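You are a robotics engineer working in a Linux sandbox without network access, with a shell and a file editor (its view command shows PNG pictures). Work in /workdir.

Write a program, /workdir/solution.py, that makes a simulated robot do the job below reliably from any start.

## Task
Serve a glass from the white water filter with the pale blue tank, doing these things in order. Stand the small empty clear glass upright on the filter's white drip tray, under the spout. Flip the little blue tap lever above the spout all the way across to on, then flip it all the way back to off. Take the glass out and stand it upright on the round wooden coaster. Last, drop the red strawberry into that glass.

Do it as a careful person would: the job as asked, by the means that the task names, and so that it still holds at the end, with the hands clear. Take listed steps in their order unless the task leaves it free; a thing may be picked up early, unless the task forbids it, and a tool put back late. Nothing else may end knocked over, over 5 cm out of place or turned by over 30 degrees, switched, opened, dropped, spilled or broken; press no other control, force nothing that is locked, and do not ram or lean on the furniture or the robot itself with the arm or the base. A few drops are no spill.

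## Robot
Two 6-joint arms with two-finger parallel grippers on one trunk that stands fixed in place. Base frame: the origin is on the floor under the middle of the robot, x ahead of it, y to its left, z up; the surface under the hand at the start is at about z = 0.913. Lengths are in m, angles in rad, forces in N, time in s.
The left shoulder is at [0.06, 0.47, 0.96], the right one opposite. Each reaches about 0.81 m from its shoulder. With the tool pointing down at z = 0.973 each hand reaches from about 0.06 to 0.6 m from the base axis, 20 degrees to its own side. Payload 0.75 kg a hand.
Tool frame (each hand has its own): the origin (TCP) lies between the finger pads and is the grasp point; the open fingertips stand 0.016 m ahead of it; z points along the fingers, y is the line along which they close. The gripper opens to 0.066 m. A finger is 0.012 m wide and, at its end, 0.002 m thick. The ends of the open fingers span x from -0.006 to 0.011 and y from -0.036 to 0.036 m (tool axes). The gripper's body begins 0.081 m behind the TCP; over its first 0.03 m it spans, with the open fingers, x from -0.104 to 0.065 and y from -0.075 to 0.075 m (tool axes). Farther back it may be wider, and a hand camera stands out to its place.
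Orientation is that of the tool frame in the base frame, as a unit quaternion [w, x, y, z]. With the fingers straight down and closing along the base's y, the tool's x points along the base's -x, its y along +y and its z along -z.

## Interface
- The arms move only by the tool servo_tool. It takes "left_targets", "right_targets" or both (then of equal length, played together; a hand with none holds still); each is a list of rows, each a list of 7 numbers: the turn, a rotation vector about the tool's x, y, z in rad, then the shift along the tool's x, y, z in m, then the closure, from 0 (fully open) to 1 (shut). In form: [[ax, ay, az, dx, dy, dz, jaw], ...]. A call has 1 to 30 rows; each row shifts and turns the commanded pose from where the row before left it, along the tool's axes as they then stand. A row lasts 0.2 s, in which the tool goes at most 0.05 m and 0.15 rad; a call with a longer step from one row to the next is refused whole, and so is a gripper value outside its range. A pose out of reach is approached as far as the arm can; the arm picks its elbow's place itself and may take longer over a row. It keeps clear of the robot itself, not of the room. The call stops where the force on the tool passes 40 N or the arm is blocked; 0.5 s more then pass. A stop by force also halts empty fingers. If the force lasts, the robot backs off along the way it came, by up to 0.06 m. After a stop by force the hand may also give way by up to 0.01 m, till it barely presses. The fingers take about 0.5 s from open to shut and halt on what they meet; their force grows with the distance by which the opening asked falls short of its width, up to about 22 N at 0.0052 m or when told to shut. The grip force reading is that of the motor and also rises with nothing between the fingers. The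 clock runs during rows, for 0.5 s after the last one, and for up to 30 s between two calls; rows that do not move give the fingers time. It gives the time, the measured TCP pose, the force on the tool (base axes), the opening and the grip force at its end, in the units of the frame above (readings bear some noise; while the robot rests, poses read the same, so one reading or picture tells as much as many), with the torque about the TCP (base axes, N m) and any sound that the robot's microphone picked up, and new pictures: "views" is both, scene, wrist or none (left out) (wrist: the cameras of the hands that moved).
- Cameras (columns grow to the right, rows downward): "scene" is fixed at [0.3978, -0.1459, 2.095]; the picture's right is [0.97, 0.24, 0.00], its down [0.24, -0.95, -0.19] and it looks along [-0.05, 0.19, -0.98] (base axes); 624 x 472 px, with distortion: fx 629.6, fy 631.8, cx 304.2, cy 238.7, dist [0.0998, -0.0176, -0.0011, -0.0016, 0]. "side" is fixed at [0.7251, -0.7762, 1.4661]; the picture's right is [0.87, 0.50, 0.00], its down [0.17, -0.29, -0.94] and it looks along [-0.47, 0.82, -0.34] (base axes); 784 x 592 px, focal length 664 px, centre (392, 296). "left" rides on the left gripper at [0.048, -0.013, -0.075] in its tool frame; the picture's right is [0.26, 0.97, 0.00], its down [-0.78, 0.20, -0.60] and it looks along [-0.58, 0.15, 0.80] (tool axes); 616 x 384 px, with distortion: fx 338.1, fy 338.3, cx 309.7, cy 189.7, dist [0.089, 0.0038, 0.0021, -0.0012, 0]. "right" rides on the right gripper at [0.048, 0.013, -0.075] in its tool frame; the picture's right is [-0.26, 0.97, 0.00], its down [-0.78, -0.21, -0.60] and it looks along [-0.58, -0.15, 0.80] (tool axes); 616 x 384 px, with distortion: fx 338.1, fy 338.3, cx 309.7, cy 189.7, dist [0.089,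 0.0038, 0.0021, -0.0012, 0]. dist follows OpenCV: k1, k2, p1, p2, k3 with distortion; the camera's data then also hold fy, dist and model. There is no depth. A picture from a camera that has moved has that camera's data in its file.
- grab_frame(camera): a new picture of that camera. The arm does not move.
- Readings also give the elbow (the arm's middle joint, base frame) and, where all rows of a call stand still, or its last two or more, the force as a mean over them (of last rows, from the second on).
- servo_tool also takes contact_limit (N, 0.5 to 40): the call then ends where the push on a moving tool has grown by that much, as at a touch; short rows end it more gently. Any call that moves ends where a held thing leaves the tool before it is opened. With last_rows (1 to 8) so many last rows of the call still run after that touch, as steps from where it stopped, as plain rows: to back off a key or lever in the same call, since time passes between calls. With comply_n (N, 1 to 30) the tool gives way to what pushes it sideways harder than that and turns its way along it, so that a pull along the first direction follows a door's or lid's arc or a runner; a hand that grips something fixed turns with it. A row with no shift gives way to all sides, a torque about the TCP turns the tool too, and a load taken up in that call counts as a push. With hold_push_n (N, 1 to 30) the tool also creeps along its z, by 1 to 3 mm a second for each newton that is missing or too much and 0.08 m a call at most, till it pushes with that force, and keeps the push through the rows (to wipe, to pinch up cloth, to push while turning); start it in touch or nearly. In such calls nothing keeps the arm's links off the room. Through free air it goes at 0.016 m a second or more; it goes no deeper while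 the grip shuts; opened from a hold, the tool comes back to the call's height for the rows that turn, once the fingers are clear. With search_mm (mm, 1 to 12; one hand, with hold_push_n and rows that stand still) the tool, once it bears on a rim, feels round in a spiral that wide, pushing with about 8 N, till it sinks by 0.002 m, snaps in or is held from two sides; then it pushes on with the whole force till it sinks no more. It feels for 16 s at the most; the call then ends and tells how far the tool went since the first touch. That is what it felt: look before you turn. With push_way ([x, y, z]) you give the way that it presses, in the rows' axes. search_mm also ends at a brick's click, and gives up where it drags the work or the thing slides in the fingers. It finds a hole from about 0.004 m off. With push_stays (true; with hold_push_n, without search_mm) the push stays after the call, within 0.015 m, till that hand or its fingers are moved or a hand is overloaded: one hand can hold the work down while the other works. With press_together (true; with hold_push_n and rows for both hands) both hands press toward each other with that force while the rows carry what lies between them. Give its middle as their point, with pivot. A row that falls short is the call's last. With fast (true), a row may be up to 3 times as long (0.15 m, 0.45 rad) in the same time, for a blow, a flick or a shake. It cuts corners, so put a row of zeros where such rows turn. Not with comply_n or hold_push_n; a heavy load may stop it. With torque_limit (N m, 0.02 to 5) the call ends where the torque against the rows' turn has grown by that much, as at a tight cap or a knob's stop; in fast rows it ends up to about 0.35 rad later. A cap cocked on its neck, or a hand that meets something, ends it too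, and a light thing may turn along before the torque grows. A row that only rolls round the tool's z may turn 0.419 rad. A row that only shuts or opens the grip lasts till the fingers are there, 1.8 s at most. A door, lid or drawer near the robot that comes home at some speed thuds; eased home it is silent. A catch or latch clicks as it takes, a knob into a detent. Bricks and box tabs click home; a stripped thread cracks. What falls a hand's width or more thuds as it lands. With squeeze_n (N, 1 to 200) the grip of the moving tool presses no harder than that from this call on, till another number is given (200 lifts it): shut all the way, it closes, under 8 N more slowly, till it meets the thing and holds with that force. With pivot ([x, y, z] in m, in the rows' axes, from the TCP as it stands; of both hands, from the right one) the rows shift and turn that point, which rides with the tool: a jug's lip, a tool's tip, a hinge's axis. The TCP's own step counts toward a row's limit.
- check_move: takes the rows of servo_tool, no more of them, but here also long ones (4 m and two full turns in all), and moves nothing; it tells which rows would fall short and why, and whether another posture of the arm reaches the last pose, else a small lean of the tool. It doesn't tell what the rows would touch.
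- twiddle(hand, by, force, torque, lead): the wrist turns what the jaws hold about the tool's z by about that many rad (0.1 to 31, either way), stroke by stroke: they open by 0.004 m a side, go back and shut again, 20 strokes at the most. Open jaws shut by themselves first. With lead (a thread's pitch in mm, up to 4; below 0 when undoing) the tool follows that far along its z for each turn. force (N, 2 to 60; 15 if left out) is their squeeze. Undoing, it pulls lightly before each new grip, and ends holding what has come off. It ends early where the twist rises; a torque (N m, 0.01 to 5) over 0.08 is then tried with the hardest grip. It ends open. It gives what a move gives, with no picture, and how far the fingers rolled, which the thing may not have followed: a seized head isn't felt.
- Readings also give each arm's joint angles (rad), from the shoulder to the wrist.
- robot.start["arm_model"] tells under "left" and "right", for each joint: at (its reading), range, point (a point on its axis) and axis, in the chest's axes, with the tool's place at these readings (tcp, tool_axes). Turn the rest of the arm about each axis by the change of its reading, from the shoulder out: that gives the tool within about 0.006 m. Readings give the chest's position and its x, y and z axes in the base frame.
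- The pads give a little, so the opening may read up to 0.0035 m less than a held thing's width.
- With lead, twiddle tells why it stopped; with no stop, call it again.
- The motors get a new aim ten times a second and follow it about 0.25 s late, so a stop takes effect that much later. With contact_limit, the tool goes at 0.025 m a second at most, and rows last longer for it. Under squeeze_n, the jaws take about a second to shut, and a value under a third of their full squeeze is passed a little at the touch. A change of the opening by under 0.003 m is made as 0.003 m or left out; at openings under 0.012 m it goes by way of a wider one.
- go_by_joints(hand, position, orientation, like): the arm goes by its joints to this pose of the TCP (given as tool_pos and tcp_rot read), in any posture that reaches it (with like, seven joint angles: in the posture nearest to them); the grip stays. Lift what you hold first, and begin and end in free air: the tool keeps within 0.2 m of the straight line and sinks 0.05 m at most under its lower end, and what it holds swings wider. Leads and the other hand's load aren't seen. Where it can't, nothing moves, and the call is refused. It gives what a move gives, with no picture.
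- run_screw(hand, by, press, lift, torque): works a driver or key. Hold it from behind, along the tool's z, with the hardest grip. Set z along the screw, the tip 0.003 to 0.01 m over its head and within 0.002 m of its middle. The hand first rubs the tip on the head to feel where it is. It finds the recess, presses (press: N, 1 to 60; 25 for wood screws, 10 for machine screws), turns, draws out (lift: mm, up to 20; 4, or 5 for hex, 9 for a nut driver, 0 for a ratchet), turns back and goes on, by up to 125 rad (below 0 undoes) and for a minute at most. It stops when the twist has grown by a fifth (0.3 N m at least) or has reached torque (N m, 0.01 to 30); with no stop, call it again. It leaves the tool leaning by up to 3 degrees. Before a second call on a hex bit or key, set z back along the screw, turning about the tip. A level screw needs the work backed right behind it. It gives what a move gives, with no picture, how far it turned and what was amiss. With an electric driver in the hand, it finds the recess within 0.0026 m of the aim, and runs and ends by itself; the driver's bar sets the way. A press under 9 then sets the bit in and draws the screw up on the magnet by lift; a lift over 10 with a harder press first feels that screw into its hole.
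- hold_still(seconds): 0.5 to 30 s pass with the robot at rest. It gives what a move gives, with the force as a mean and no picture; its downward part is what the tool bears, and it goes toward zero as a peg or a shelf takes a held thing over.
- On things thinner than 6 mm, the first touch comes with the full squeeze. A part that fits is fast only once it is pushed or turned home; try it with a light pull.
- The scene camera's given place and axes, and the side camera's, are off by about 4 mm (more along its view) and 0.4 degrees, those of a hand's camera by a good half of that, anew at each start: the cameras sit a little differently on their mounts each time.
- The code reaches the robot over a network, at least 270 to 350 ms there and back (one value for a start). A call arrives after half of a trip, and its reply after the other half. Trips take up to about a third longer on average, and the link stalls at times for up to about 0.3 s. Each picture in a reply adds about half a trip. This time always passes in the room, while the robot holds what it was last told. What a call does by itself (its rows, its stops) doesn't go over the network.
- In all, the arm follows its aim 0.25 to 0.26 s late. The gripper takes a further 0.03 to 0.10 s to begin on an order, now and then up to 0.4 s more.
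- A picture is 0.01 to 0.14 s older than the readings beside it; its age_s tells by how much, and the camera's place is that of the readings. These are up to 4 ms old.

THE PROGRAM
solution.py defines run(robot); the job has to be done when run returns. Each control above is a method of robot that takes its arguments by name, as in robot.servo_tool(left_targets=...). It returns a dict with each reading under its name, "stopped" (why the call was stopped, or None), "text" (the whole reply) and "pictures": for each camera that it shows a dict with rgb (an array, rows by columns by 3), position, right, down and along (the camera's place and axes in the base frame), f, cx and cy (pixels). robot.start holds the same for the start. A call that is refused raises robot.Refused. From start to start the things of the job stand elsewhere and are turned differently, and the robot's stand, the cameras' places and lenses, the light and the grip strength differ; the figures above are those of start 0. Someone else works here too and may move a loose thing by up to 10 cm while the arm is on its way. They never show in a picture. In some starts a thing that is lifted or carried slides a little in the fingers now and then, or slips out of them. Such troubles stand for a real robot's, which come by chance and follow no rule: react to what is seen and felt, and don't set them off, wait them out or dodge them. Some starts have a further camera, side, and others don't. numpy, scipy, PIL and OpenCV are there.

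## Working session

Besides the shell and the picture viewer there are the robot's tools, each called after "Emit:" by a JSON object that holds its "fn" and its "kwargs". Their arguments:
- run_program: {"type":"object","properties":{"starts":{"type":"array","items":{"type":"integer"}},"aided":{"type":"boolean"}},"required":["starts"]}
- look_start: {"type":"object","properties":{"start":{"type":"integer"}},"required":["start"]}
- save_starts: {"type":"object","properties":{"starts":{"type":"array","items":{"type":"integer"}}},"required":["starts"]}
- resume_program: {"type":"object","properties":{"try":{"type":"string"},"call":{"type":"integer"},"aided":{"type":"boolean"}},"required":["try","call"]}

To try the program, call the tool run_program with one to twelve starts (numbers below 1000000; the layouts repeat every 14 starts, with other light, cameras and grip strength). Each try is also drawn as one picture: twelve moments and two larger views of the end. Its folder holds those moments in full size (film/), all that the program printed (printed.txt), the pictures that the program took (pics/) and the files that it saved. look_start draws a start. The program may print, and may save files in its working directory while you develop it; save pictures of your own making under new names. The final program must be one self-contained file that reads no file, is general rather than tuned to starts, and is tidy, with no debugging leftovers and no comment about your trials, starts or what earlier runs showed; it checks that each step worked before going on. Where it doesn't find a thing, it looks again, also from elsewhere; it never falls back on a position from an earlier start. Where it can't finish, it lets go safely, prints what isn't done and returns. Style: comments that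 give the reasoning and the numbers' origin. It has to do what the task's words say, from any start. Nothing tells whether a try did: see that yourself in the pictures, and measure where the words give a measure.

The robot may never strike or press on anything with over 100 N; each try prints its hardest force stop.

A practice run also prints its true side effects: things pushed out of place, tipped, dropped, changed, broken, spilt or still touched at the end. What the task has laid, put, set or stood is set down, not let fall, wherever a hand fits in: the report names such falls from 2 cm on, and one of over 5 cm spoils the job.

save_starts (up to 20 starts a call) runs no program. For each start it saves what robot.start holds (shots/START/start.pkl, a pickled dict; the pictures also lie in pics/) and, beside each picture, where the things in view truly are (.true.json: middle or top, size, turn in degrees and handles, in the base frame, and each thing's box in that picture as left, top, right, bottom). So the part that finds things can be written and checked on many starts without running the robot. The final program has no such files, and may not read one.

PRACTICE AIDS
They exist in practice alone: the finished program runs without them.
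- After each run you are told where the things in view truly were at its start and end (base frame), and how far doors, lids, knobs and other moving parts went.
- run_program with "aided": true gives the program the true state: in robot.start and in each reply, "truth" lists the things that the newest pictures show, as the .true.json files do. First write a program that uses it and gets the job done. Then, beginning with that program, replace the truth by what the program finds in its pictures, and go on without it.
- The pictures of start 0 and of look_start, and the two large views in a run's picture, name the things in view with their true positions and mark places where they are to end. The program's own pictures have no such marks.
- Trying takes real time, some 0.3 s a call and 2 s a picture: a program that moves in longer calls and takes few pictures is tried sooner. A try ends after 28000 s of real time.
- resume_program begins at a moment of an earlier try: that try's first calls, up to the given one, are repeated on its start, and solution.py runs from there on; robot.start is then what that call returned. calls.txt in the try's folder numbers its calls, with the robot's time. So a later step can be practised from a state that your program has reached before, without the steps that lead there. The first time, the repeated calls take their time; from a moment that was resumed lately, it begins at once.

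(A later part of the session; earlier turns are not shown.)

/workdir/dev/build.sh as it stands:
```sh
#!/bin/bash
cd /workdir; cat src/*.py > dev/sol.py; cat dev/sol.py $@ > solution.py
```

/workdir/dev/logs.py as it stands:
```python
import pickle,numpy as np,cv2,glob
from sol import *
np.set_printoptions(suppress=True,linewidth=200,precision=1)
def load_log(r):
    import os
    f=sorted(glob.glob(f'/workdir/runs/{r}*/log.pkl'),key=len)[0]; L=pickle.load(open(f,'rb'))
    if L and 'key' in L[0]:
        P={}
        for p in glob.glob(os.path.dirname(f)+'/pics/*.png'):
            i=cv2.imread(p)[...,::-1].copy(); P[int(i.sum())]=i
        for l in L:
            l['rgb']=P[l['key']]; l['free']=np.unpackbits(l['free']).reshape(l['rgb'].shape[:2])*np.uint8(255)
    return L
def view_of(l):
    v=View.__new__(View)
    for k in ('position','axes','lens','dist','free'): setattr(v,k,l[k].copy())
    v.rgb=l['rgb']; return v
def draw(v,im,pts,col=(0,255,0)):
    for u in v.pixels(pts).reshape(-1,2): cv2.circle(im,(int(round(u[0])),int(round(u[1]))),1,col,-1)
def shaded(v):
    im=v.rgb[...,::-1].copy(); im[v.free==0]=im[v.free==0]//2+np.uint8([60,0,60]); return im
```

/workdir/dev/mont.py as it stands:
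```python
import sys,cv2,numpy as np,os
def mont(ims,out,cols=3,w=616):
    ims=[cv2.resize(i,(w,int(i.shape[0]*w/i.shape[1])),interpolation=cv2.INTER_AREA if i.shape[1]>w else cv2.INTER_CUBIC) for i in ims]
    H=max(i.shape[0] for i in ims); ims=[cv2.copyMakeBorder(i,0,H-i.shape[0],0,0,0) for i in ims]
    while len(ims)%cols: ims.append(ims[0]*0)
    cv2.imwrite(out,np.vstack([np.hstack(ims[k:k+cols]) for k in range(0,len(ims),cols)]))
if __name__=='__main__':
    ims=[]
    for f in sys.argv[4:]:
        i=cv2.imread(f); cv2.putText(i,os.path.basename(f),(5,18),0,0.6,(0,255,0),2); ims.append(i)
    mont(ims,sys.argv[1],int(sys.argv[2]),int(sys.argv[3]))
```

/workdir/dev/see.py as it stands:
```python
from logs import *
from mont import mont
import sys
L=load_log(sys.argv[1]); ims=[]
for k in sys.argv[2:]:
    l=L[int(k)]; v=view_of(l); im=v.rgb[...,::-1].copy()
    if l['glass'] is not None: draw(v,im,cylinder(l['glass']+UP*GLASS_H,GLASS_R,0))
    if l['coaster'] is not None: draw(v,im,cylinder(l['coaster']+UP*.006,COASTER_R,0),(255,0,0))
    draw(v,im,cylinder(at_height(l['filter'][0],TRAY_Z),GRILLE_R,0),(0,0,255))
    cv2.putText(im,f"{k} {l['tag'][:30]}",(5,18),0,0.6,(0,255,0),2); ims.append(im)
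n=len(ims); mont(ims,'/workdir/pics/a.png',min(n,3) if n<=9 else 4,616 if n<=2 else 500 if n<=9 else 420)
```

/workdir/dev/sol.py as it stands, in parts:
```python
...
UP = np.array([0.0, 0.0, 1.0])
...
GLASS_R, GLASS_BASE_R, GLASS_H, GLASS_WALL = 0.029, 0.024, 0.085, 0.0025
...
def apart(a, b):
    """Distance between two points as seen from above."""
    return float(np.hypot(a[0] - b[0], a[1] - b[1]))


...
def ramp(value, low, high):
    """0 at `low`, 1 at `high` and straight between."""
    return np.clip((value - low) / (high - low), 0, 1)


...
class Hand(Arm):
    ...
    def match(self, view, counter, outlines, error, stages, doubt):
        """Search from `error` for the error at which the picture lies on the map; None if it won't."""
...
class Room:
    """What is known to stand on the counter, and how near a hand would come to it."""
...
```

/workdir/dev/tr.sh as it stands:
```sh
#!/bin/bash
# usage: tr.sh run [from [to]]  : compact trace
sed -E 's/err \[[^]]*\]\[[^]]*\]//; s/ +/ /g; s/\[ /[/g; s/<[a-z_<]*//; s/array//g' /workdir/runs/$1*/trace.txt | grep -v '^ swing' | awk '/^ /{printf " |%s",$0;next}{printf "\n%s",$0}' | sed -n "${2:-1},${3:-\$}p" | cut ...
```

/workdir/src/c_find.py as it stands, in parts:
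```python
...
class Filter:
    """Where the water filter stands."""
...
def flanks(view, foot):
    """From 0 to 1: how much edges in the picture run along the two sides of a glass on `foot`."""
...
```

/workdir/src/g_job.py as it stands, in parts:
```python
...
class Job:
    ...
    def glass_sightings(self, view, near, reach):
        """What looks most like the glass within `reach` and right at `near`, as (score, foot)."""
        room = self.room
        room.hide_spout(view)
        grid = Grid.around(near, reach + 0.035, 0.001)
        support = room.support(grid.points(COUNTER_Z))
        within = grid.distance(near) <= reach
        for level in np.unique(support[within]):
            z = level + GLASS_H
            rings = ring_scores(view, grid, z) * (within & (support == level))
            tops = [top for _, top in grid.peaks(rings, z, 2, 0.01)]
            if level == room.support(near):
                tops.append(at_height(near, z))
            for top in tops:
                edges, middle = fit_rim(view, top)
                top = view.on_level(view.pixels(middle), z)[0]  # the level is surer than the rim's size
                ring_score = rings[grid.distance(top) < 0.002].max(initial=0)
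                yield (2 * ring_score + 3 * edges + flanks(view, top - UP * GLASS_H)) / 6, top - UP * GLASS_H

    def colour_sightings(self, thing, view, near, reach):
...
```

Emit:
{"fn": "run_program", "kwargs": {"starts": [120,133,68,164,193,89,203,173,219,165], "aided": true}}

```text
start 120: the program ran to its end; ended at 221 s after 116 calls; force stops 0; side effects: none; picture: runs/034_start120/film.png
truly, at the start (base frame, m): juice glass middle [0.449, -0.009, 0.956], turned 134.0 degrees; water filter stand top [0.5, 0.15, 0.929], turned -90.0 degrees; water filter tap middle [0.524, 0.15, 1.094], turned to -0.0 degrees (shut 0.0, open 38.0); coaster middle [0.327, -0.17, 0.916], turned 110.0 degrees; strawberry middle [0.323, -0.05, 0.93], turned 75.0 degrees; lemon half middle [0.4, -0.6, 0.931], turned -90.0 degrees; orange half middle [0.4, -0.7, 0.931], turned -90.0 degrees; batter jug middle [0.59, 0.444, 0.973], turned -120.0 degrees; grounds cup middle [0.62, -0.45, 0.938], turned -90.0 degrees; teaspoon middle [0.608, -0.57, 0.918], turned -82.0 degrees; water pitcher middle [0.614, -0.287, 0.998], turned -110.0 degrees; orange half middle [0.4, -0.8, 0.931], turned -90.0 degrees
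truly, at the end (base frame, m): juice glass middle [0.329, -0.17, 0.962], turned 97.0 degrees; water filter stand top [0.499, 0.151, 0.929], turned -90.0 degrees; water filter tap middle [0.522, 0.151, 1.094], turned to 0.1 degrees (shut 0.0, open 38.0); coaster middle [0.327, -0.17, 0.916], turned 110.0 degrees; strawberry middle [0.326, -0.165, 0.945], turned 74.0 degrees; lemon half middle [0.4, -0.6, 0.931], turned -90.0 degrees; orange half middle [0.4, -0.7, 0.931], turned -90.0 degrees; batter jug middle [0.59, 0.444, 0.973], turned -120.0 degrees; grounds cup middle [0.62, -0.45, 0.938], turned -90.0 degrees; teaspoon middle [0.608, -0.57, 0.918], turned -82.0 degrees; water pitcher middle [0.614, -0.287, 0.998], turned -110.0 degrees; orange half middle [0.4, -0.8, 0.931], turned -90.0 degrees
truly, parts that move: water filter tap turns from 0 (shut) to 38 (open) degrees: -0 at the start, -0 to 37.9 on the way, 0.1 at the end; waffle iron switch turns from 0 (shut) to 38 (open) degrees: 0 at the start, 0 to 0 on the way, 0 at the end; waffle iron lid turns from 0 (shut) to 100 (open) degrees: -0 at the start, -0 to -0 on the way, -0 at the end
Trying to stand the glass on the tray: the glass has slid in the fingers.
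Done.

start 133: the program ran to its end; ended at 274 s after 145 calls; force stops 0; side effects: none; picture: runs/034_start133/film.png
truly, at the start (base frame, m): juice glass middle [0.583, 0.149, 0.956], turned 49.0 degrees; water filter stand top [0.5, 0.3, 0.929], turned -90.0 degrees; water filter tap middle [0.524, 0.3, 1.094], turned to -0.0 degrees (shut 0.0, open 38.0); coaster middle [0.385, -0.112, 0.916], turned 146.0 degrees; strawberry middle [0.357, 0.132, 0.93], turned 130.0 degrees; lemon half middle [0.4, -0.45, 0.931], turned -90.0 degrees; orange half middle [0.4, -0.55, 0.931], turned -90.0 degrees; orange half middle [0.4, -0.65, 0.931], turned -90.0 degrees; filter tank middle [0.633, 0.3, 1.158], turned -90.0 degrees; batter jug middle [0.59, 0.594, 0.973], turned -120.0 degrees; mug middle [0.579, -0.643, 0.961], turned -130.0 degrees; water filter middle [0.57, 0.3, 0.998], turned -90.0 degrees; teaspoon middle [0.608, -0.42, 0.918], turned -82.0 degrees; coffee bean jar middle [0.67, -0.51, 0.973], turned -90.0 degrees; grounds cup middle [0.62, -0.3, 0.938], turned -90.0 degrees; waffle iron switch middle [0.684, 0.489, 0.935], turned to 0.0 degrees (shut 0.0, open 38.0)
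truly, at the end (base frame, m): juice glass middle [0.385, -0.111, 0.962], turned -4.0 degrees; water filter stand top [0.5, 0.3, 0.929], turned -90.0 degrees; water filter tap middle [0.524, 0.3, 1.094], turned to 0.4 degrees (shut 0.0, open 38.0); coaster middle [0.385, -0.112, 0.916], turned 146.0 degrees; strawberry middle [0.39, -0.115, 0.943], turned 108.0 degrees; lemon half middle [0.4, -0.45, 0.931], turned -90.0 degrees; orange half middle [0.4, -0.55, 0.931], turned -90.0 degrees; orange half middle [0.4, -0.65, 0.931], turned -90.0 degrees; filter tank middle [0.633, 0.3, 1.158], turned -90.0 degrees; batter jug middle [0.59, 0.594, 0.973], turned -120.0 degrees; mug middle [0.579, -0.643, 0.961], turned -130.0 degrees; water filter middle [0.57, 0.3, 0.998], turned -90.0 degrees; teaspoon middle [0.608, -0.42, 0.918], turned -82.0 degrees; coffee bean jar middle [0.67, -0.51, 0.973], turned -90.0 degrees; grounds cup middle [0.62, -0.3, 0.938], turned -90.0 degrees; waffle iron switch middle [0.684, 0.489, 0.935], turned to 0.0 degrees (shut 0.0, open 38.0)
truly, parts that move: water filter tap turns from 0 (shut) to 38 (open) degrees: -0 at the start, -0 to 37.9 on the way, 0.4 at the end; waffle iron switch turns from 0 (shut) to 38 (open) degrees: 0 at the start, 0 to 0 on the way, 0 at the end; waffle iron lid turns from 0 (shut) to 100 (open) degrees: -0 at the start, -0 to -0 on the way, -0 at the end
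Trying to stand the glass on the tray: the glass is not where it was.
Done.

start 68: the program ran to its end; ended at 367 s after 189 calls; force stops 0; side effects: none; picture: runs/034_start68/film.png
truly, at the start (base frame, m): juice glass middle [0.595, -0.131, 0.956], turned -27.0 degrees; water filter stand top [0.55, 0.15, 0.929], turned -90.0 degrees; water filter tap middle [0.574, 0.15, 1.094], turned to -0.0 degrees (shut 0.0, open 38.0); coaster middle [0.374, -0.244, 0.916], turned -145.0 degrees; strawberry middle [0.414, -0.122, 0.93], turned -68.0 degrees; lemon half middle [0.45, -0.6, 0.931], turned -90.0 degrees; orange half middle [0.45, -0.7, 0.931], turned -90.0 degrees; batter jug middle [0.64, 0.444, 0.973], turned -120.0 degrees; grounds cup middle [0.67, -0.45, 0.938], turned -90.0 degrees; orange half middle [0.45, -0.8, 0.931], turned -90.0 degrees; teaspoon middle [0.658, -0.57, 0.918], turned -82.0 degrees; water pitcher middle [0.664, -0.287, 0.998], turned -110.0 degrees
truly, at the end (base frame, m): juice glass middle [0.374, -0.244, 0.962], turned -6.0 degrees; water filter stand top [0.55, 0.15, 0.929], turned -90.0 degrees; water filter tap middle [0.574, 0.15, 1.094], turned to 0.3 degrees (shut 0.0, open 38.0); coaster middle [0.374, -0.244, 0.916], turned -145.0 degrees; strawberry middle [0.377, -0.241, 0.945], turned -68.0 degrees; lemon half middle [0.45, -0.6, 0.931], turned -90.0 degrees; orange half middle [0.45, -0.7, 0.931], turned -90.0 degrees; batter jug middle [0.64, 0.444, 0.973], turned -120.0 degrees; grounds cup middle [0.67, -0.45, 0.938], turned -90.0 degrees; orange half middle [0.45, -0.8, 0.931], turned -90.0 degrees; teaspoon middle [0.658, -0.57, 0.918], turned -82.0 degrees; water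 pitcher middle [0.664, -0.287, 0.998], turned -110.0 degrees
truly, parts that move: water filter tap turns from 0 (shut) to 38 (open) degrees: -0 at the start, -0 to 37.9 on the way, 0.3 at the end; soda maker head slides from 0 (shut) to 83 (open) mm: 0 at the start, 0 to 0 on the way, 0 at the end; soda maker button slides from 0 (shut) to 4 (open) mm: -0 at the start, -0 to -0 on the way, -0 at the end; waffle iron switch turns from 0 (shut) to 38 (open) degrees: 0 at the start, 0 to 0 on the way, 0 at the end; waffle iron lid turns from 0 (shut) to 100 (open) degrees: -0 at the start, -0 to -0 on the way, -0 at the end; citrus press lever turns from -75 (shut) to 0 (open) degrees: -75 at the start, -75 to -75 on the way, -75 at the end
Trying to stand the glass on the tray: stopped in row 4 (right hand): the held thing left the tool; the commanded pose is now the measured one.
Trying to stand the glass on the tray: the glass is not where it was.
Done.

start 164: the program ran to its end; ended at 190 s after 98 calls; force stops 0; side effects: none; picture: runs/034_start164/film.png
truly, at the start (base frame, m): juice glass middle [0.458, -0.045, 0.956], turned -61.0 degrees; water filter stand top [0.5, 0.1, 0.929], turned -90.0 degrees; water filter tap middle [0.524, 0.1, 1.094], turned to -0.0 degrees (shut 0.0, open 38.0); coaster middle [0.311, -0.151, 0.916], turned -133.0 degrees; strawberry middle [0.332, -0.041, 0.93], turned 137.0 degrees; lemon half middle [0.4, -0.65, 0.931], turned -90.0 degrees; batter jug middle [0.59, 0.394, 0.973], turned -120.0 degrees; orange half middle [0.4, -0.75, 0.931], turned -90.0 degrees; water pitcher middle [0.614, -0.337, 0.998], turned -110.0 degrees; grounds cup middle [0.62, -0.5, 0.938], turned -90.0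 degrees; teaspoon middle [0.608, -0.62, 0.918], turned -82.0 degrees
truly, at the end (base frame, m): juice glass middle [0.311, -0.15, 0.962], turned -71.0 degrees; water filter stand top [0.498, 0.094, 0.929], turned -89.0 degrees; water filter tap middle [0.522, 0.095, 1.094], turned to 0.3 degrees (shut 0.0, open 38.0); coaster middle [0.311, -0.151, 0.916], turned -133.0 degrees; strawberry middle [0.308, -0.142, 0.945], turned 151.0 degrees; lemon half middle [0.4, -0.65, 0.931], turned -90.0 degrees; batter jug middle [0.59, 0.394, 0.973], turned -120.0 degrees; orange half middle [0.4, -0.75, 0.931], turned -90.0 degrees; water pitcher middle [0.614, -0.337, 0.998], turned -110.0 degrees; grounds cup middle [0.62, -0.5, 0.938], turned -90.0 degrees; teaspoon middle [0.608, -0.62, 0.918], turned -82.0 degrees
truly, parts that move: water filter tap turns from 0 (shut) to 38 (open) degrees: -0 at the start, -0 to 38 on the way, 0.3 at the end; waffle iron switch turns from 0 (shut) to 38 (open) degrees: 0 at the start, 0 to 0 on the way, 0 at the end; waffle iron lid turns from 0 (shut) to 100 (open) degrees: -0 at the start, -0 to -0 on the way, -0 at the end
Done.

start 193: the program ran to its end; ended at 237 s after 118 calls; force stops 0; side effects: none; picture: runs/034_start193/film.png
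truly, at the start (base frame, m): juice glass middle [0.454, -0.113, 0.956], turned -3.0 degrees; water filter stand top [0.55, 0.1, 0.929], turned -90.0 degrees; water filter tap middle [0.574, 0.1, 1.094], turned to -0.0 degrees (shut 0.0, open 38.0); coaster middle [0.47, -0.23, 0.916], turned 164.0 degrees; strawberry middle [0.353, -0.134, 0.93], turned -42.0 degrees; lemon half middle [0.45, -0.65, 0.931], turned -90.0 degrees; orange half middle [0.45, -0.75, 0.931], turned -90.0 degrees; batter jug middle [0.64, 0.394, 0.973], turned -120.0 degrees; water pitcher middle [0.664, -0.337, 0.998], turned -110.0 degrees; grounds cup middle [0.67, -0.5, 0.938], turned -90.0 degrees
truly, at the end (base frame, m): juice glass middle [0.47, -0.229, 0.962], turned 22.0 degrees; water filter stand top [0.55, 0.099, 0.929], turned -90.0 degrees; water filter tap middle [0.574, 0.099, 1.094], turned to 0.0 degrees (shut 0.0, open 38.0); coaster middle [0.47, -0.23, 0.916], turned 164.0 degrees; strawberry middle [0.472, -0.236, 0.945], turned -38.0 degrees; lemon half middle [0.45, -0.65, 0.931], turned -90.0 degrees; orange half middle [0.45, -0.75, 0.931], turned -90.0 degrees; batter jug middle [0.64, 0.394, 0.973], turned -120.0 degrees; water pitcher middle [0.664, -0.337, 0.998], turned -110.0 degrees; grounds cup middle [0.67, -0.5, 0.938], turned -90.0 degrees
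truly, parts that move: water filter tap turns from 0 (shut) to 38 (open) degrees: -0 at the start, -0 to 37.9 on the way, 0 at the end; waffle iron switch turns from 0 (shut) to 38 (open) degrees: 0 at the start, 0 to 0 on the way, 0 at the end; waffle iron lid turns from 0 (shut) to 100 (open) degrees: -0 at the start, -0 to -0 on the way, -0 at the end; citrus press lever turns from -75 (shut) to 0 (open) degrees: -75 at the start, -75 to -75 on the way, -75 at the end
Done.

start 89: the program ran to its end; ended at 267 s after 134 calls; force stops 0; side effects: none; picture: runs/034_start89/film.png
truly, at the start (base frame, m): juice glass middle [0.495, -0.065, 0.956], turned -174.0 degrees; water filter stand top [0.5, 0.2, 0.929], turned -90.0 degrees; water filter tap middle [0.524, 0.2, 1.094], turned to -0.0 degrees (shut 0.0, open 38.0); coaster middle [0.388, -0.194, 0.916], turned -56.0 degrees; strawberry middle [0.363, 0.002, 0.93], turned -127.0 degrees; lemon half middle [0.4, -0.55, 0.931], turned -90.0 degrees; orange half middle [0.4, -0.65, 0.931], turned -90.0 degrees; batter jug middle [0.59, 0.494, 0.973], turned -120.0 degrees; orange half middle [0.4, -0.75, 0.931], turned -90.0 degrees; grounds cup middle [0.62, -0.4, 0.938], turned -90.0 degrees; teaspoon middle [0.608, -0.52, 0.918], turned -82.0 degrees; filter tank middle [0.633, 0.2, 1.158], turned -90.0 degrees; water pitcher middle [0.614, -0.237, 0.998], turned -110.0 degrees; mug middle [0.579, -0.743, 0.961], turned -130.0 degrees; coffee bean jar middle [0.67, -0.61, 0.973], turned -90.0 degrees; water filter middle [0.57, 0.2, 0.998], turned -90.0 degrees
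truly, at the end (base frame, m): juice glass middle [0.386, -0.196, 0.962], turned -159.0 degrees; water filter stand top [0.498, 0.2, 0.929], turned -90.0 degrees; water filter tap middle [0.522, 0.2, 1.094], turned to 0.3 degrees (shut 0.0, open 38.0); coaster middle [0.388, -0.194, 0.916], turned -56.0 degrees; strawberry middle [0.394, -0.195, 0.945], turned -114.0 degrees; lemon half middle [0.4, -0.55, 0.931], turned -90.0 degrees; orange half middle [0.4, -0.65, 0.931], turned -90.0 degrees; batter jug middle [0.59, 0.494, 0.973], turned -120.0 degrees; orange half middle [0.4, -0.75, 0.931], turned -90.0 degrees; grounds cup middle [0.62, -0.4, 0.938], turned -90.0 degrees; teaspoon middle [0.608, -0.52, 0.918], turned -82.0 degrees; filter tank middle [0.632, 0.2, 1.158], turned -90.0 degrees; water pitcher middle [0.614, -0.237, 0.998], turned -110.0 degrees; mug middle [0.579, -0.743, 0.961], turned -130.0 degrees; coffee bean jar middle [0.67, -0.61, 0.973], turned -90.0 degrees; water filter middle [0.568, 0.2, 0.998], turned -90.0 degrees
truly, parts that move: water filter tap turns from 0 (shut) to 38 (open) degrees: -0 at the start, -0 to 38 on the way, 0.3 at the end; waffle iron switch turns from 0 (shut) to 38 (open) degrees: 0 at the start, 0 to 0 on the way, 0 at the end; waffle iron lid turns from 0 (shut) to 100 (open) degrees: -0 at the start, -0 to -0 on the way, -0 at the end; citrus press lever turns from -75 (shut) to 0 (open) degrees: -74.9 at the start, -74.9 to -74.9 on the way, -74.9 at the end; soda maker head slides from 0 (shut) to 83 (open) mm: 0 at the start, 0 to 0 on the way, 0 at the end
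Trying to stand the glass on the tray: the glass has moved.
Done.

start 203: the program ran to its end; ended at 280 s after 144 calls; force stops 0; side effects: none; picture: runs/034_start203/film.png
truly, at the start (base frame, m): juice glass middle [0.583, 0.149, 0.956], turned 49.0 degrees; water filter stand top [0.5, 0.3, 0.929], turned -90.0 degrees; water filter tap middle [0.524, 0.3, 1.094], turned to -0.0 degrees (shut 0.0, open 38.0); coaster middle [0.385, -0.112, 0.916], turned 146.0 degrees; strawberry middle [0.357, 0.132, 0.93], turned 130.0 degrees; lemon half middle [0.4, -0.45, 0.931], turned -90.0 degrees; orange half middle [0.4, -0.55, 0.931], turned -90.0 degrees; orange half middle [0.4, -0.65, 0.931], turned -90.0 degrees; filter tank middle [0.633, 0.3, 1.158], turned -90.0 degrees; batter jug middle [0.59, 0.594, 0.973], turned -120.0 degrees; mug middle [0.579, -0.643, 0.961], turned -130.0 degrees; water filter middle [0.57, 0.3, 0.998], turned -90.0 degrees; teaspoon middle [0.608, -0.42, 0.918], turned -82.0 degrees; coffee bean jar middle [0.67, -0.51, 0.973], turned -90.0 degrees; grounds cup middle [0.62, -0.3, 0.938], turned -90.0 degrees; waffle iron switch middle [0.684, 0.489, 0.935], turned to 0.0 degrees (shut 0.0, open 38.0)
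truly, at the end (base frame, m): juice glass middle [0.386, -0.112, 0.962], turned -15.0 degrees; water filter stand top [0.499, 0.3, 0.929], turned -90.0 degrees; water filter tap middle [0.523, 0.3, 1.094], turned to 0.1 degrees (shut 0.0, open 38.0); coaster middle [0.385, -0.112, 0.916], turned 146.0 degrees; strawberry middle [0.383, -0.116, 0.945], turned 131.0 degrees; lemon half middle [0.4, -0.45, 0.931], turned -90.0 degrees; orange half middle [0.4, -0.55, 0.931], turned -90.0 degrees; orange half middle [0.4, -0.65, 0.931], turned -90.0 degrees; filter tank middle [0.632, 0.3, 1.158], turned -90.0 degrees; batter jug middle [0.59, 0.594, 0.973], turned -120.0 degrees; mug middle [0.579, -0.643, 0.961], turned -130.0 degrees; water filter middle [0.569, 0.3, 0.998], turned -90.0 degrees; teaspoon middle [0.608, -0.42, 0.918], turned -82.0 degrees; coffee bean jar middle [0.67, -0.51, 0.973], turned -90.0 degrees; grounds cup middle [0.62, -0.3, 0.938], turned -90.0 degrees; waffle iron switch middle [0.684, 0.489, 0.935], turned to 0.0 degrees (shut 0.0, open 38.0)
truly, parts that move: water filter tap turns from 0 (shut) to 38 (open) degrees: -0 at the start, -0 to 38 on the way, 0.1 at the end; waffle iron switch turns from 0 (shut) to 38 (open) degrees: 0 at the start, 0 to 0 on the way, 0 at the end; waffle iron lid turns from 0 (shut) to 100 (open) degrees: -0 at the start, -0 to -0 on the way, -0 at the end
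Trying to stand the glass on the coaster: the glass has slid in the fingers.
Done.

start 173: the program ran to its end; ended at 244 s after 121 calls; force stops 0; side effects: none; picture: runs/034_start173/film.png
truly, at the start (base frame, m): juice glass middle [0.495, -0.065, 0.956], turned -174.0 degrees; water filter stand top [0.5, 0.2, 0.929], turned -90.0 degrees; water filter tap middle [0.524, 0.2, 1.094], turned to -0.0 degrees (shut 0.0, open 38.0); coaster middle [0.388, -0.194, 0.916], turned -56.0 degrees; strawberry middle [0.363, 0.002, 0.93], turned -127.0 degrees; lemon half middle [0.4, -0.55, 0.931], turned -90.0 degrees; orange half middle [0.4, -0.65, 0.931], turned -90.0 degrees; batter jug middle [0.59, 0.494, 0.973], turned -120.0 degrees; orange half middle [0.4, -0.75, 0.931], turned -90.0 degrees; grounds cup middle [0.62, -0.4, 0.938], turned -90.0 degrees; teaspoon middle [0.608, -0.52, 0.918], turned -82.0 degrees; filter tank middle [0.633, 0.2, 1.158], turned -90.0 degrees; water pitcher middle [0.614, -0.237, 0.998], turned -110.0 degrees; mug middle [0.579, -0.743, 0.961], turned -130.0 degrees; coffee bean jar middle [0.67, -0.61, 0.973], turned -90.0 degrees; water filter middle [0.57, 0.2, 0.998], turned -90.0 degrees
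truly, at the end (base frame, m): juice glass middle [0.387, -0.193, 0.962], turned 166.0 degrees; water filter stand top [0.498, 0.201, 0.929], turned -90.0 degrees; water filter tap middle [0.522, 0.201, 1.094], turned to 0.1 degrees (shut 0.0, open 38.0); coaster middle [0.388, -0.194, 0.916], turned -56.0 degrees; strawberry middle [0.388, -0.2, 0.945], turned -125.0 degrees; lemon half middle [0.4, -0.55, 0.931], turned -90.0 degrees; orange half middle [0.4, -0.65, 0.931], turned -90.0 degrees; batter jug middle [0.59, 0.494, 0.973], turned -120.0 degrees; orange half middle [0.4, -0.75, 0.931], turned -90.0 degrees; grounds cup middle [0.62, -0.4, 0.938], turned -90.0 degrees; teaspoon middle [0.608, -0.52, 0.918], turned -82.0 degrees; filter tank middle [0.631, 0.201, 1.158], turned -90.0 degrees; water pitcher middle [0.614, -0.237, 0.998], turned -110.0 degrees; mug middle [0.579, -0.743, 0.961], turned -130.0 degrees; coffee bean jar middle [0.67, -0.61, 0.973], turned -90.0 degrees; water filter middle [0.568, 0.201, 0.998], turned -90.0 degrees
truly, parts that move: water filter tap turns from 0 (shut) to 38 (open) degrees: -0 at the start, -0 to 37.9 on the way, 0.1 at the end; waffle iron switch turns from 0 (shut) to 38 (open) degrees: 0 at the start, 0 to 0 on the way, 0 at the end; waffle iron lid turns from 0 (shut) to 100 (open) degrees: -0 at the start, -0 to -0 on the way, -0 at the end
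Done.

start 219: the program ran to its end; ended at 253 s after 125 calls; force stops 0; side effects: none; picture: runs/034_start219/film.png
truly, at the start (base frame, m): juice glass middle [0.577, -0.1, 0.956], turned -78.0 degrees; water filter stand top [0.5, 0.15, 0.929], turned -90.0 degrees; water filter tap middle [0.524, 0.15, 1.094], turned to -0.0 degrees (shut 0.0, open 38.0); coaster middle [0.352, -0.098, 0.916], turned -176.0 degrees; strawberry middle [0.321, 0.045, 0.93], turned -172.0 degrees; lemon half middle [0.4, -0.6, 0.931], turned -90.0 degrees; orange half middle [0.4, -0.7, 0.931], turned -90.0 degrees; batter jug middle [0.59, 0.444, 0.973], turned -120.0 degrees; grounds cup middle [0.62, -0.45, 0.938], turned -90.0 degrees; teaspoon middle [0.608, -0.57, 0.918], turned -82.0 degrees; water pitcher middle [0.614, -0.287, 0.998], turned -110.0 degrees; orange half middle [0.4, -0.8, 0.931], turned -90.0 degrees
truly, at the end (base frame, m): juice glass middle [0.352, -0.099, 0.962], turned -79.0 degrees; water filter stand top [0.5, 0.15, 0.929], turned -90.0 degrees; water filter tap middle [0.524, 0.15, 1.094], turned to 0.1 degrees (shut 0.0, open 38.0); coaster middle [0.352, -0.098, 0.916], turned -176.0 degrees; strawberry middle [0.344, -0.1, 0.945], turned -171.0 degrees; lemon half middle [0.4, -0.6, 0.931], turned -90.0 degrees; orange half middle [0.4, -0.7, 0.931], turned -90.0 degrees; batter jug middle [0.59, 0.444, 0.973], turned -120.0 degrees; grounds cup middle [0.62, -0.45, 0.938], turned -90.0 degrees; teaspoon middle [0.608, -0.57, 0.918], turned -82.0 degrees; water pitcher middle [0.614, -0.287, 0.998], turned -110.0 degrees; orange half middle [0.4, -0.8, 0.931], turned -90.0 degrees
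truly, parts that move: water filter tap turns from 0 (shut) to 38 (open) degrees: -0 at the start, -0 to 37.9 on the way, 0.1 at the end; soda maker head slides from 0 (shut) to 83 (open) mm: 0 at the start, 0 to 0 on the way, 0 at the end; waffle iron switch turns from 0 (shut) to 38 (open) degrees: 0 at the start, 0 to 0 on the way, 0 at the end; waffle iron lid turns from 0 (shut) to 100 (open) degrees: -0 at the start, -0 to -0 on the way, -0 at the end
Done.

start 165: the program ran to its end; ended at 229 s after 118 calls; force stops 0; side effects: none; picture: runs/034_start165/film.png
truly, at the start (base frame, m): juice glass middle [0.454, -0.113, 0.956], turned -3.0 degrees; water filter stand top [0.55, 0.1, 0.929], turned -90.0 degrees; water filter tap middle [0.574, 0.1, 1.094], turned to -0.0 degrees (shut 0.0, open 38.0); coaster middle [0.47, -0.23, 0.916], turned 164.0 degrees; strawberry middle [0.353, -0.134, 0.93], turned -42.0 degrees; lemon half middle [0.45, -0.65, 0.931], turned -90.0 degrees; orange half middle [0.45, -0.75, 0.931], turned -90.0 degrees; batter jug middle [0.64, 0.394, 0.973], turned -120.0 degrees; water pitcher middle [0.664, -0.337, 0.998], turned -110.0 degrees; grounds cup middle [0.67, -0.5, 0.938], turned -90.0 degrees
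truly, at the end (base frame, m): juice glass middle [0.468, -0.232, 0.962], turned 26.0 degrees; water filter stand top [0.55, 0.099, 0.929], turned -90.0 degrees; water filter tap middle [0.574, 0.099, 1.094], turned to 0.1 degrees (shut 0.0, open 38.0); coaster middle [0.47, -0.23, 0.916], turned 164.0 degrees; strawberry middle [0.468, -0.232, 0.945], turned -42.0 degrees; lemon half middle [0.45, -0.65, 0.931], turned -90.0 degrees; orange half middle [0.45, -0.75, 0.931], turned -90.0 degrees; batter jug middle [0.64, 0.394, 0.973], turned -120.0 degrees; water pitcher middle [0.664, -0.337, 0.998], turned -110.0 degrees; grounds cup middle [0.67, -0.5, 0.938], turned -90.0 degrees
truly, parts that move: water filter tap turns from 0 (shut) to 38 (open) degrees: -0 at the start, -0 to 37.9 on the way, 0.1 at the end; waffle iron switch turns from 0 (shut) to 38 (open) degrees: 0 at the start, 0 to 0 on the way, 0 at the end; waffle iron lid turns from 0 (shut) to 100 (open) degrees: -0 at the start, -0 to -0 on the way, -0 at the end; citrus press lever turns from -75 (shut) to 0 (open) degrees: -75 at the start, -75 to -75 on the way, -75 at the end
Done.
```

```bash
cd /workdir; W=200 dev/tr.sh 034_start68 1 45
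```

```text
SURVEY [548.8 155.1 0. ] 0.3 [('glass', ([591.5, -126. , 913. ])), ('coaster', ([372., -238., 913.])), ('strawberry', ([412., -118., 913.]))]
PICK glass right 45 10 [591.5 -126. 913. ]
#0 come_near r t9 p [520 -140 1074] F20 w65.9/0  | glass [-0.2 -0. ] [(0.68, 0), (0.41, 96)]
#1 close_in r t12 p [540 -135 1057] miss [-0.7 -0.2 -1.5] 0.9 F16 w65.9/0  | glass [0.2 0.2] [(0.64, 0), (0.3, 52)]
#2 close_in r t14 p [555 -132 1033] miss [0.5 -0.1 -1.4] 0.5 F5 w65.9/0  | glass [0.1 0.4] [(0.6, 0), (0.26, 91)]
#3 close_in r t16 p [566 -130 1016] miss [0.3 0. 1.5] 0.3 F16 w65.9/0  | glass [0.2 0.4] [(0.58, 0), (0.31, 9)]
#4 close_in r t18 p [574 -128 1002] miss [0.3 0.3 1.7] 0.3 F20 w65.9/0  | glass [0.2 -0.3] [(0.61, 0), (0.25, 32)]
#5 close_in r t20 p [582 -127 989] miss [0.2 0.3 1.7] 0.2 F22 w65.9/0  | glass [0.1 0.4] [(0.58, 0), (0.27, 20)]
#6 close_in r t22 p [590 -125 978] miss [1.3 0.4 2.1] 0.8 F22 w65.9/0  | glass [0.2 -0.4] [(0.47, 0), (0.22, 9)]
#7 pick r t24 p [592 -126 978] F10 w53.3/28  | hold 0.65 [1.8 0.8 -68.9] foot [594.3 -123.6 909.4]
CARRY [505. -35. 913.] 10
#8 go_with_load r t26 p [593 -124 1005] miss [-0.2 0.4 -7. ] 0.6 F10 w53.3/28  | hold 0.71 [3.8 1.6 -69.2] foot [595.4 -122.5 936.2]
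#9 go_with_load r t28 p [560 -96 1006] miss [-0.8 0.2 -7. ] 1.4 F27 w53.3/28  | hold 0.7 [4.3 2.8 -69.3] foot [563.3 -94.1 936.3]
TROUBLE stopped in row 4 (right hand): the held thing left the tool; the commanded pose is now the measured one
#10 recover r t35 p [476 -79 1119] miss [-1.2 -0.3 8.8] 1.6 F9 w65.9/0  | glass [-11.9 17.3] [(0.62, 21), (0.33, 119)]
PICK glass right 45 70 [551.3 -76.8 913. ]
#11 come_near r t48 p [526 -139 1084] F10 w65.9/0  | glass [0.4 -2.3] [(0.68, 2), (0.33, 54)]
#12 close_in r t50 p [535 -128 1061] miss [0.7 -0.9 2.3] 0.5 F9 w65.9/0  | glass [0.1 0.5] [(0.66, 0), (0.36, 55)]
#13 close_in r t52 p [539 -116 1036] miss [0.7 -1.6 1.4] 0.2 F9 w65.9/0  | glass [0.2 -0. ] [(0.63, 0)]
#14 close_in r t55 p [543 -103 1015] miss [-0.2 0. -0.2] 0.2 F21 w65.9/0  | glass [-0.1 0.2] [(0.6, 0), (0.27, 52)]
#15 close_in r t57 p [547 -96 1003] miss [1.3 -0.4 2.5] 0.6 F21 w65.9/0  | glass [-0.1 -0. ] [(0.59, 0), (0.26, 56)]
#16 close_in r t59 p [549 -88 990] miss [1.2 0.6 2.2] 0.1 F22 w65.9/0  | glass [0.1 0.7] [(0.51, 1), (0.24, 24)]
#17 close_in r t61 p [549 -82 974] miss [-1.6 -0.4 -2.1] 0.2 F5 w65.9/0  | glass None [(0.4, 0), (0.26, 39)]
TROUBLE the glass is not where it was
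SURVEY [549. 155.1 0. ] 0.4 [('coaster', ([372., -238., 913.])), ('strawberry', ([412., -118., 913.]))]
#18 locate l t76 p [435 15 1103] F12 w65.9/0  | glass [0. 0.6] [(0.6, 1), (0.32, 20)]
PICK glass right 45 60 [552. -77.1 913. ]
#19 come_near r t90 p [516 -138 1078] miss [-14.6 -4.6 8.5] 9.3 F16 w65.9/0  | glass [-0.6 -1.4] [(0.66, 2), (0.43, 104)]
#20 close_in r t92 p [524 -124 1058] miss [-1.1 -0.9 -0.2] 0.5 F9 w65.9/0  | glass [0.1 0.3] [(0.66, 0), (0.46, 105)]
#21 close_in r t94 p [532 -113 1034] miss [-0.4 -1.4 -1.3] 0.4 F5 w65.9/0  | glass [0.5 -0.2] [(0.66, 1), (0.35, 53)]
#22 close_in r t97 p [540 -102 1016] miss [1.5 -0.2 1. ] 0.2 F20 w65.9/0  | glass [0.3 0.1] [(0.6, 0), (0.33, 53)]
#23 close_in r t99 p [544 -94 1001] miss [0.8 0.1 0.5] 0.3 F21 w65.9/0  | glass [-0.3 -0.1] [(0.59, 0), (0.2, 61)]
#24 close_in r t101 p [548 -86 989] miss [1.1 1.4 2.2] 0.6 F21 w65.9/0  | glass [0.1 0.6] [(0.56, 1), (0.27, 47)]
#25 close_in r t103 p [550 -80 978] miss [0.4 1. 1.6] 0.6 F22 w65.9/0  | glass [-0.1 -0. ] [(0.48, 0), (0.27, 22)]
#26 pick r t105 p [551 -79 978] F8 w52.2/28  | hold 0.64 [2.3 1.5 -68.3] foot [551. -75.9 910.2]
CARRY [505. -35. 913.] 60
#27 go_with_load r t106 p [549 -79 1006] miss [-1.7 -0.3 -5.8] 0.9 F12 w52.2/28  | hold 0.67 [3.7 1.2 -68.6] foot [549.6 -75.4 937.4]
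#28 go_with_load r t108 p [526 -60 1006] miss [-0.9 -1. -5.8] 1.0 F27 w52.2/28  | hold 0.63 [4.2 1.1 -68.7] foot [526.4 -56.8 937.6]
#29 go_with_load r t110 p [503 -40 1008] miss [-0.6 -0.8 -3.8] 0.5 F27 w52.2/27  | hold 0.66 [3.8 1.8 -68.7] foot [503.5 -36.2 939.7]
#30 go_with_load r t113 p [505 -40 986] miss [0.2 -0.5 -0.6] 0.4 F7 w52.2/27  | hold 0.64 [2.5 1.1 -67.5] foot [504.9 -36.9 918.6]
#31 go_with_load r t114 p [506 -38 979] miss [1. -0.4 2. ] 0.1 F9 w52.2/28  | hold 0.64 [2.3 1.5 -67.8] foot [505.6 -35.3 910.7]
#32 go_with_load r t116 p [506 -37 978] miss [1. 0.7 5.6] 0.5 F10 w52.2/28  | hold 0.62 [1.6 1.5 -67.4] foot [505.9 -34.4 911.1]
#33 set_down r t122 p [478 -84 1078] miss [-1.1 0.3 4.6] 0.7 F17 w65.9/0  | glass [-0. -1.3] [(0.68, 1), (0.38, 74)]
PICK glass left 30 -20 [505.9 -35.6 913. ]
```

```bash
cd /workdir; W=200 dev/tr.sh 034_start120 8 24;  W=200 dev/tr.sh 034_start203 | grep -B6 -A10 TROUBLE
```

```text
#4 close_in l t18 p [428 4 996] miss [-0.2 -0. 0.3] 0.3 F17 w66.0/0  | glass [0.2 0.4] [(0.64, 0), (0.29, 20)]
#5 close_in l t20 p [438 1 985] miss [-0. 0.5 -0.4] 0.2 F16 w66.0/0  | glass [-0.2 -0.1] [(0.6, 0), (0.2, 70)]
#6 close_in l t22 p [446 -2 976] miss [-0.7 0.7 -0. ] 0.2 F17 w66.0/0  | glass [-0.2 0.5] [(0.61, 1), (0.29, 10)]
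#7 pick l t24 p [447 -3 976] F12 w51.3/19  | hold 0.57 [3.7 0. -63.8] foot [450.8 -4.3 912.7]
CARRY [502.7 155.3 929. ] 10
#8 go_with_load l t27 p [449 -2 1002] miss [1.7 1. -5.5] 1.0 F3 w53.0/23  | hold 0.44 0.56 [8.5 -0.2 -83.4] foot [455.6 -4.4 918.3] | tray False [502.7 155.3 0. ]
TROUBLE the glass has slid in the fingers
#9 go_with_load l t29 p [448 -1 1001] miss [0.5 0.7 0.1] 0.6 F21 w53.0/23  | hold 0.55 0.55 [6.8 0.4 -82.8] foot [454.5 -3. 918.7]
#10 go_with_load l t32 p [449 -2 1001] miss [-0.3 0.1 9.2] 0.9 F12 w53.0/24  | hold 0.54 0.54 [5.5 -0.6 -83.1] foot [454.8 -5.2 918. ]
#11 set_down l t37 p [376 23 1068] miss [0.9 -0.1 -0.5] 0.4 F19 w66.0/0  | glass [8.5 -4.2] [(0.71, 9), (0.38, 57)]
PICK glass left 30 -20 [463.3 -9.4 913. ]
#12 come_near l t37 p [375 24 1068] F19 w66.0/0  | glass [0.2 0. ] [(0.73, 0), (0.37, 55)]
#13 close_in l t41 p [396 15 1044] miss [-0.2 0.5 0.7] 0.3 F16 w66.0/0  | glass [-0.4 -0. ] [(0.69, 1), (0.33, 53)]
#14 close_in l t44 p [414 8 1024] miss [-0.2 -0.3 -0.5] 0.2 F16 w66.0/0  | glass [0.2 -0.2] [(0.65, 0), (0.38, 54)]
#15 close_in l t46 p [430 3 1007] miss [0.7 0.2 -0.5] 0.2 F17 w66.0/0  | glass [0.1 -0.1] [(0.66, 0), (0.28, 27)]
#16 close_in l t48 p [441 0 996] miss [0.2 1.1 -0.2] 0.2 F18 w66.0/0  | glass [-0.2 0.2] [(0.65, 0), (0.28, 23)]
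#17 close_in l t50 p [451 -5 985] miss [-0.1 0.3 0.2] 0.3 F18 w66.0/0  | glass [1.9 -0.6] [(0.6, 2), (0.31, 15)]
CARRY [380. -106. 919.] -40
#34 go_with_load l t112 p [496 309 1001] miss [-1.3 0.3 -6.3] 1.0 F11 w52.9/33  | hold 0.59 [3.5 -1.4 -63. ] foot [498.3 307.7 937.5] | coaster None [(0.0, 291), (0.0, 268)]
#35 go_with_load l t114 p [479 268 1002] miss [0.8 1.1 -4.1] 0.4 F16 w52.9/33  | hold 0.74 [2.8 -1. -63.6] foot [482.2 266.7 938.8] | coaster None [(0.0, 974), (0.0, 163)]
#36 go_with_load l t117 p [464 224 1006] miss [1.4 -0.1 -1.3] 0.5 F16 w52.9/33  | hold 0.71 [2.8 -1. -63.3] foot [466.2 222.6 942.5] | coaster None [(0.0, 122)]
#37 go_with_load l t120 p [447 180 1005] miss [1.4 -0.9 -1.8] 0.5 F16 w52.9/32  | hold 0.61 [2.4 -1.3 -63.4] foot [449.1 179.1 941.6] | coaster None [(0.01, 134), (0.0, 100)]
#38 go_with_load l t123 p [431 138 1010] miss [1.5 -1.1 2.9] 0.6 F15 w52.9/33  | hold 0.44 0.64 [8.2 -0.9 -95.5] foot [438.1 136.8 914.3] | coaster None [(0.3, 104), (0.0, 95)]
TROUBLE the glass has slid in the fingers
#39 go_with_load l t125 p [431 136 1010] miss [0.6 -2. -3.2] 0.3 F15 w52.9/33  | hold 0.67 [7.3 0.1 -95. ] foot [437.7 135.3 915.3]
#40 go_with_load l t127 p [430 139 1008] miss [-0.5 1.4 4.5] 0.8 F8 w52.9/34  | hold 0.65 [6.1 0.3 -94.7] foot [437.3 137.6 913.9]
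#41 set_down l t132 p [352 143 1078] miss [-0.4 -3.1 -4.4] 1.4 F9 w65.9/0  | glass [0.1 2.5] [(0.7, 2), (0.35, 58)]
PICK glass left 35 -10 [437.4 140.1 913. ]
#42 come_near l t135 p [352 152 1063] F16 w65.9/0  | glass [0.2 -0.4] [(0.68, 0), (0.31, 22)]
#43 close_in l t138 p [373 152 1053] miss [-0. 1.3 3.8] 0.7 F9 w65.9/0  | glass [0. -0.1] [(0.7, 0), (0.29, 21)]
#44 close_in l t141 p [390 149 1030] miss [-0.3 1.5 1.9] 0.5 F6 w65.9/0  | glass [0.7 0.3] [(0.7, 1), (0.27, 22)]
#45 close_in l t143 p [405 146 1010] miss [-0.9 0.1 -0.9] 0.1 F14 w65.9/0  | glass [-0.6 0.2] [(0.68, 1), (0.3, 12)]
#46 close_in l t146 p [415 144 998] miss [-0.6 0. 0.1] 0.3 F15 w65.9/0  | glass [-0. -0.3] [(0.63, 0), (0.01, 89)]
#47 close_in l t148 p [425 142 987] miss [-0. 0. 1.] 0.5 F15 w65.9/0  | glass [-0.2 0. ] [(0.61, 0), (0.27, 64)]
```

```bash
cd /workdir; python3 - <<'E'
import re,glob,collections,numpy as np
D=collections.defaultdict(list)
for f in sorted(glob.glob('runs/02[6-8]_*/trace.txt')+glob.glob('runs/03*/trace.txt')):
    dip=None; last=None; tag=None
    for l in open(f):
        m=re.match(r'PICK glass \w+ (\d+)',l)
        if m: dip=int(m[1]); last=None
        if l.startswith('PICK straw'): dip=None
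        if l[0]=='#': tag=l.split()[1]
        m=re.match(r'\s+glass .*?\[\(([\d.]+), (\d+)\)',l)
        if m and dip and tag.startswith('close_in<pick'): last=float(m[1])
        if dip and last and (l.startswith('CARRY') or l.startswith('TROUBLE the glass is not')): D[dip].append((last,f[5:17])); dip=None
for k in sorted(D): print(k,len(D[k]),np.percentile([a for a,_ in D[k]],[0,10,50,90]),sorted(D[k])[:4])
E
cd dev; python3 see.py 034_start68 17 25
```

```text
25 4 [0.69  0.702 0.74  0.75 ] [(0.69, '026_start74/'), (0.73, '027_start31/'), (0.75, '027_start59/'), (0.75, '028_start128')]
30 74 [0.52  0.563 0.69  0.81 ] [(0.52, '027_start35/'), (0.53, '027_start33/'), (0.53, '028_start124'), (0.54, '034_start203')]
35 27 [0.49  0.57  0.62  0.704] [(0.49, '027_start34/'), (0.57, '027_start38/'), (0.57, '028_start126'), (0.57, '034_start203')]
45 10 [0.4   0.445 0.475 0.524] [(0.4, '034_start68/'), (0.45, '027_start67/'), (0.46, '028_start128'), (0.47, '027_start40/')]
```

View /workdir/pics/a.png

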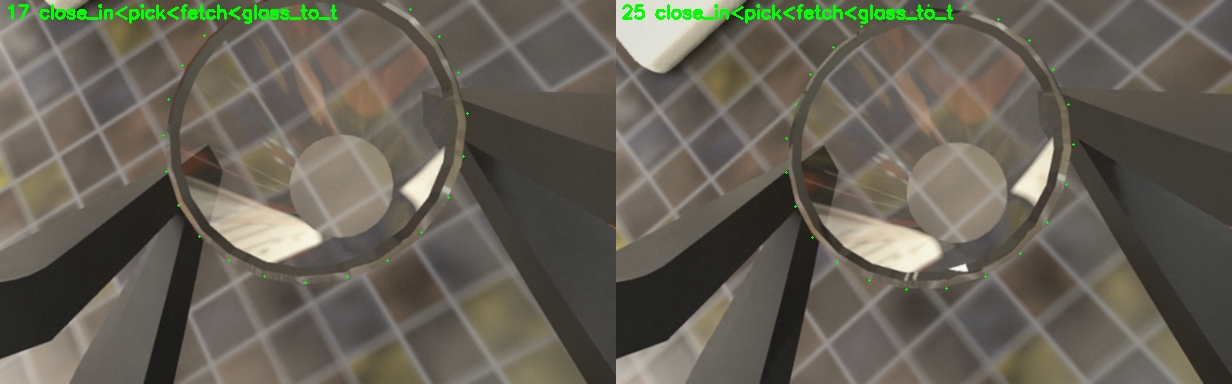

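```bash
cd /workdir; python3 - <<'E'
p='src/g_job.py'; s=open(p).read()
old='''                yield (2 * ring_score + 3 * edges + flanks(view, top - UP * GLASS_H)) / 6, top - UP * GLASS_H
'''
new='''                foot = top - UP * GLASS_H
                aside = ramp(apart(foot, view.position), GLASS_R, 2 * GLASS_R)  # no flanks from above
                yield (2 * ring_score + 3 * edges + aside * flanks(view, foot)) / (5 + aside), foot
'''
assert old in s
s=s.replace(old,new); open(p,'w').write(s)
E
dev/build.sh dev/trace.py; cd dev; python3 - <<'E'
from logs import *
for r,ks in (('034_start68',(6,16,17,25)),('034_start120',(5,6)),('034_start203',(5,6))):
    L=load_log(r)
    for k in ks:
        l=L[k]; v=view_of(l); j=Job.__new__(Job); j.room=Room(); j.room.filter=Filter(*l['filter'][0][:2],l['filter'][1]); j.room.coaster.foot=l['coaster']
        print(r,k,sorted([(round(float(q),2),round(apart(f,l['glass'])*1e3)) for q,f in j.glass_sightings(v,l['glass'],.13)],reverse=True))
E
```

```text
034_start68 6 [(0.57, 0), (0.56, 0), (0.27, 9)]
034_start68 16 [(0.57, 1), (0.56, 1), (0.24, 24)]
034_start68 17 [(0.48, 0), (0.47, 1), (0.26, 39)]
034_start68 25 [(0.51, 0), (0.5, 0), (0.26, 22)]
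034_start120 5 [(0.6, 0), (0.58, 1), (0.2, 70), (0.07, 70), (0.06, 72)]
034_start120 6 [(0.59, 1), (0.58, 1), (0.28, 10), (0.0, 82), (0.0, 77)]
034_start203 5 [(0.62, 0), (0.62, 0), (0.35, 62), (0.03, 66), (0.02, 68)]
034_start203 6 [(0.5, 3), (0.5, 3), (0.3, 47), (0.0, 65), (0.0, 65)]
```

```bash
cd /workdir; for r in runs/034_*; do W=110 dev/tr.sh $(basename $r) | grep flip_lever | awk '{printf "%s ",$4}'; echo; done; W=200 dev/tr.sh 034_start164 | grep -A3 -B1 flip_lever
```

```text
t100 t103 
t96 t99 
t71 t74 
t74 t77 
t77 t80 
t76 t80 
t73 t76 
t128 t131 
t199 t202 
t95 t98 
#21 close_in l t68 p [537 113 1099] miss [0.3 0.6 -0.6] 0.4 F16 w20.2/0 -0.0 | lever off [0.83, 0.6, 0.51] [512.6 112.1 0. ]
#22 flip_lever l t71 p [526 116 1101] miss [-1. 3.7 1.2] 1.7 F18 w20.2/0 click 38.0 | lever on [0.43, 0.62, 0.85] [512.6 112.9 0. ]
#23 flip_lever l t74 p [539 109 1102] miss [0.1 -4.1 1.9] 3.4 F22 w19.5/0 click 0.1 | lever off [0.84, 0.57, 0.41] [509.8 107.3 0. ]
#24 work_lever l t81 p [507 183 1186] miss [0.1 1.3 7.9] 1.2 F8 w65.9/0 0.4 | lever off [0.89, 0.64, 0.48] [510.2 106.1 0. ]
PICK glass left 30 10 [510.1 105.6 929. ]
#25 come_near l t92 p [401 85 1077] F6 w65.9/0  | glass [0.1 -0.6] [(0.92, 1), (0.36, 56)]
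```

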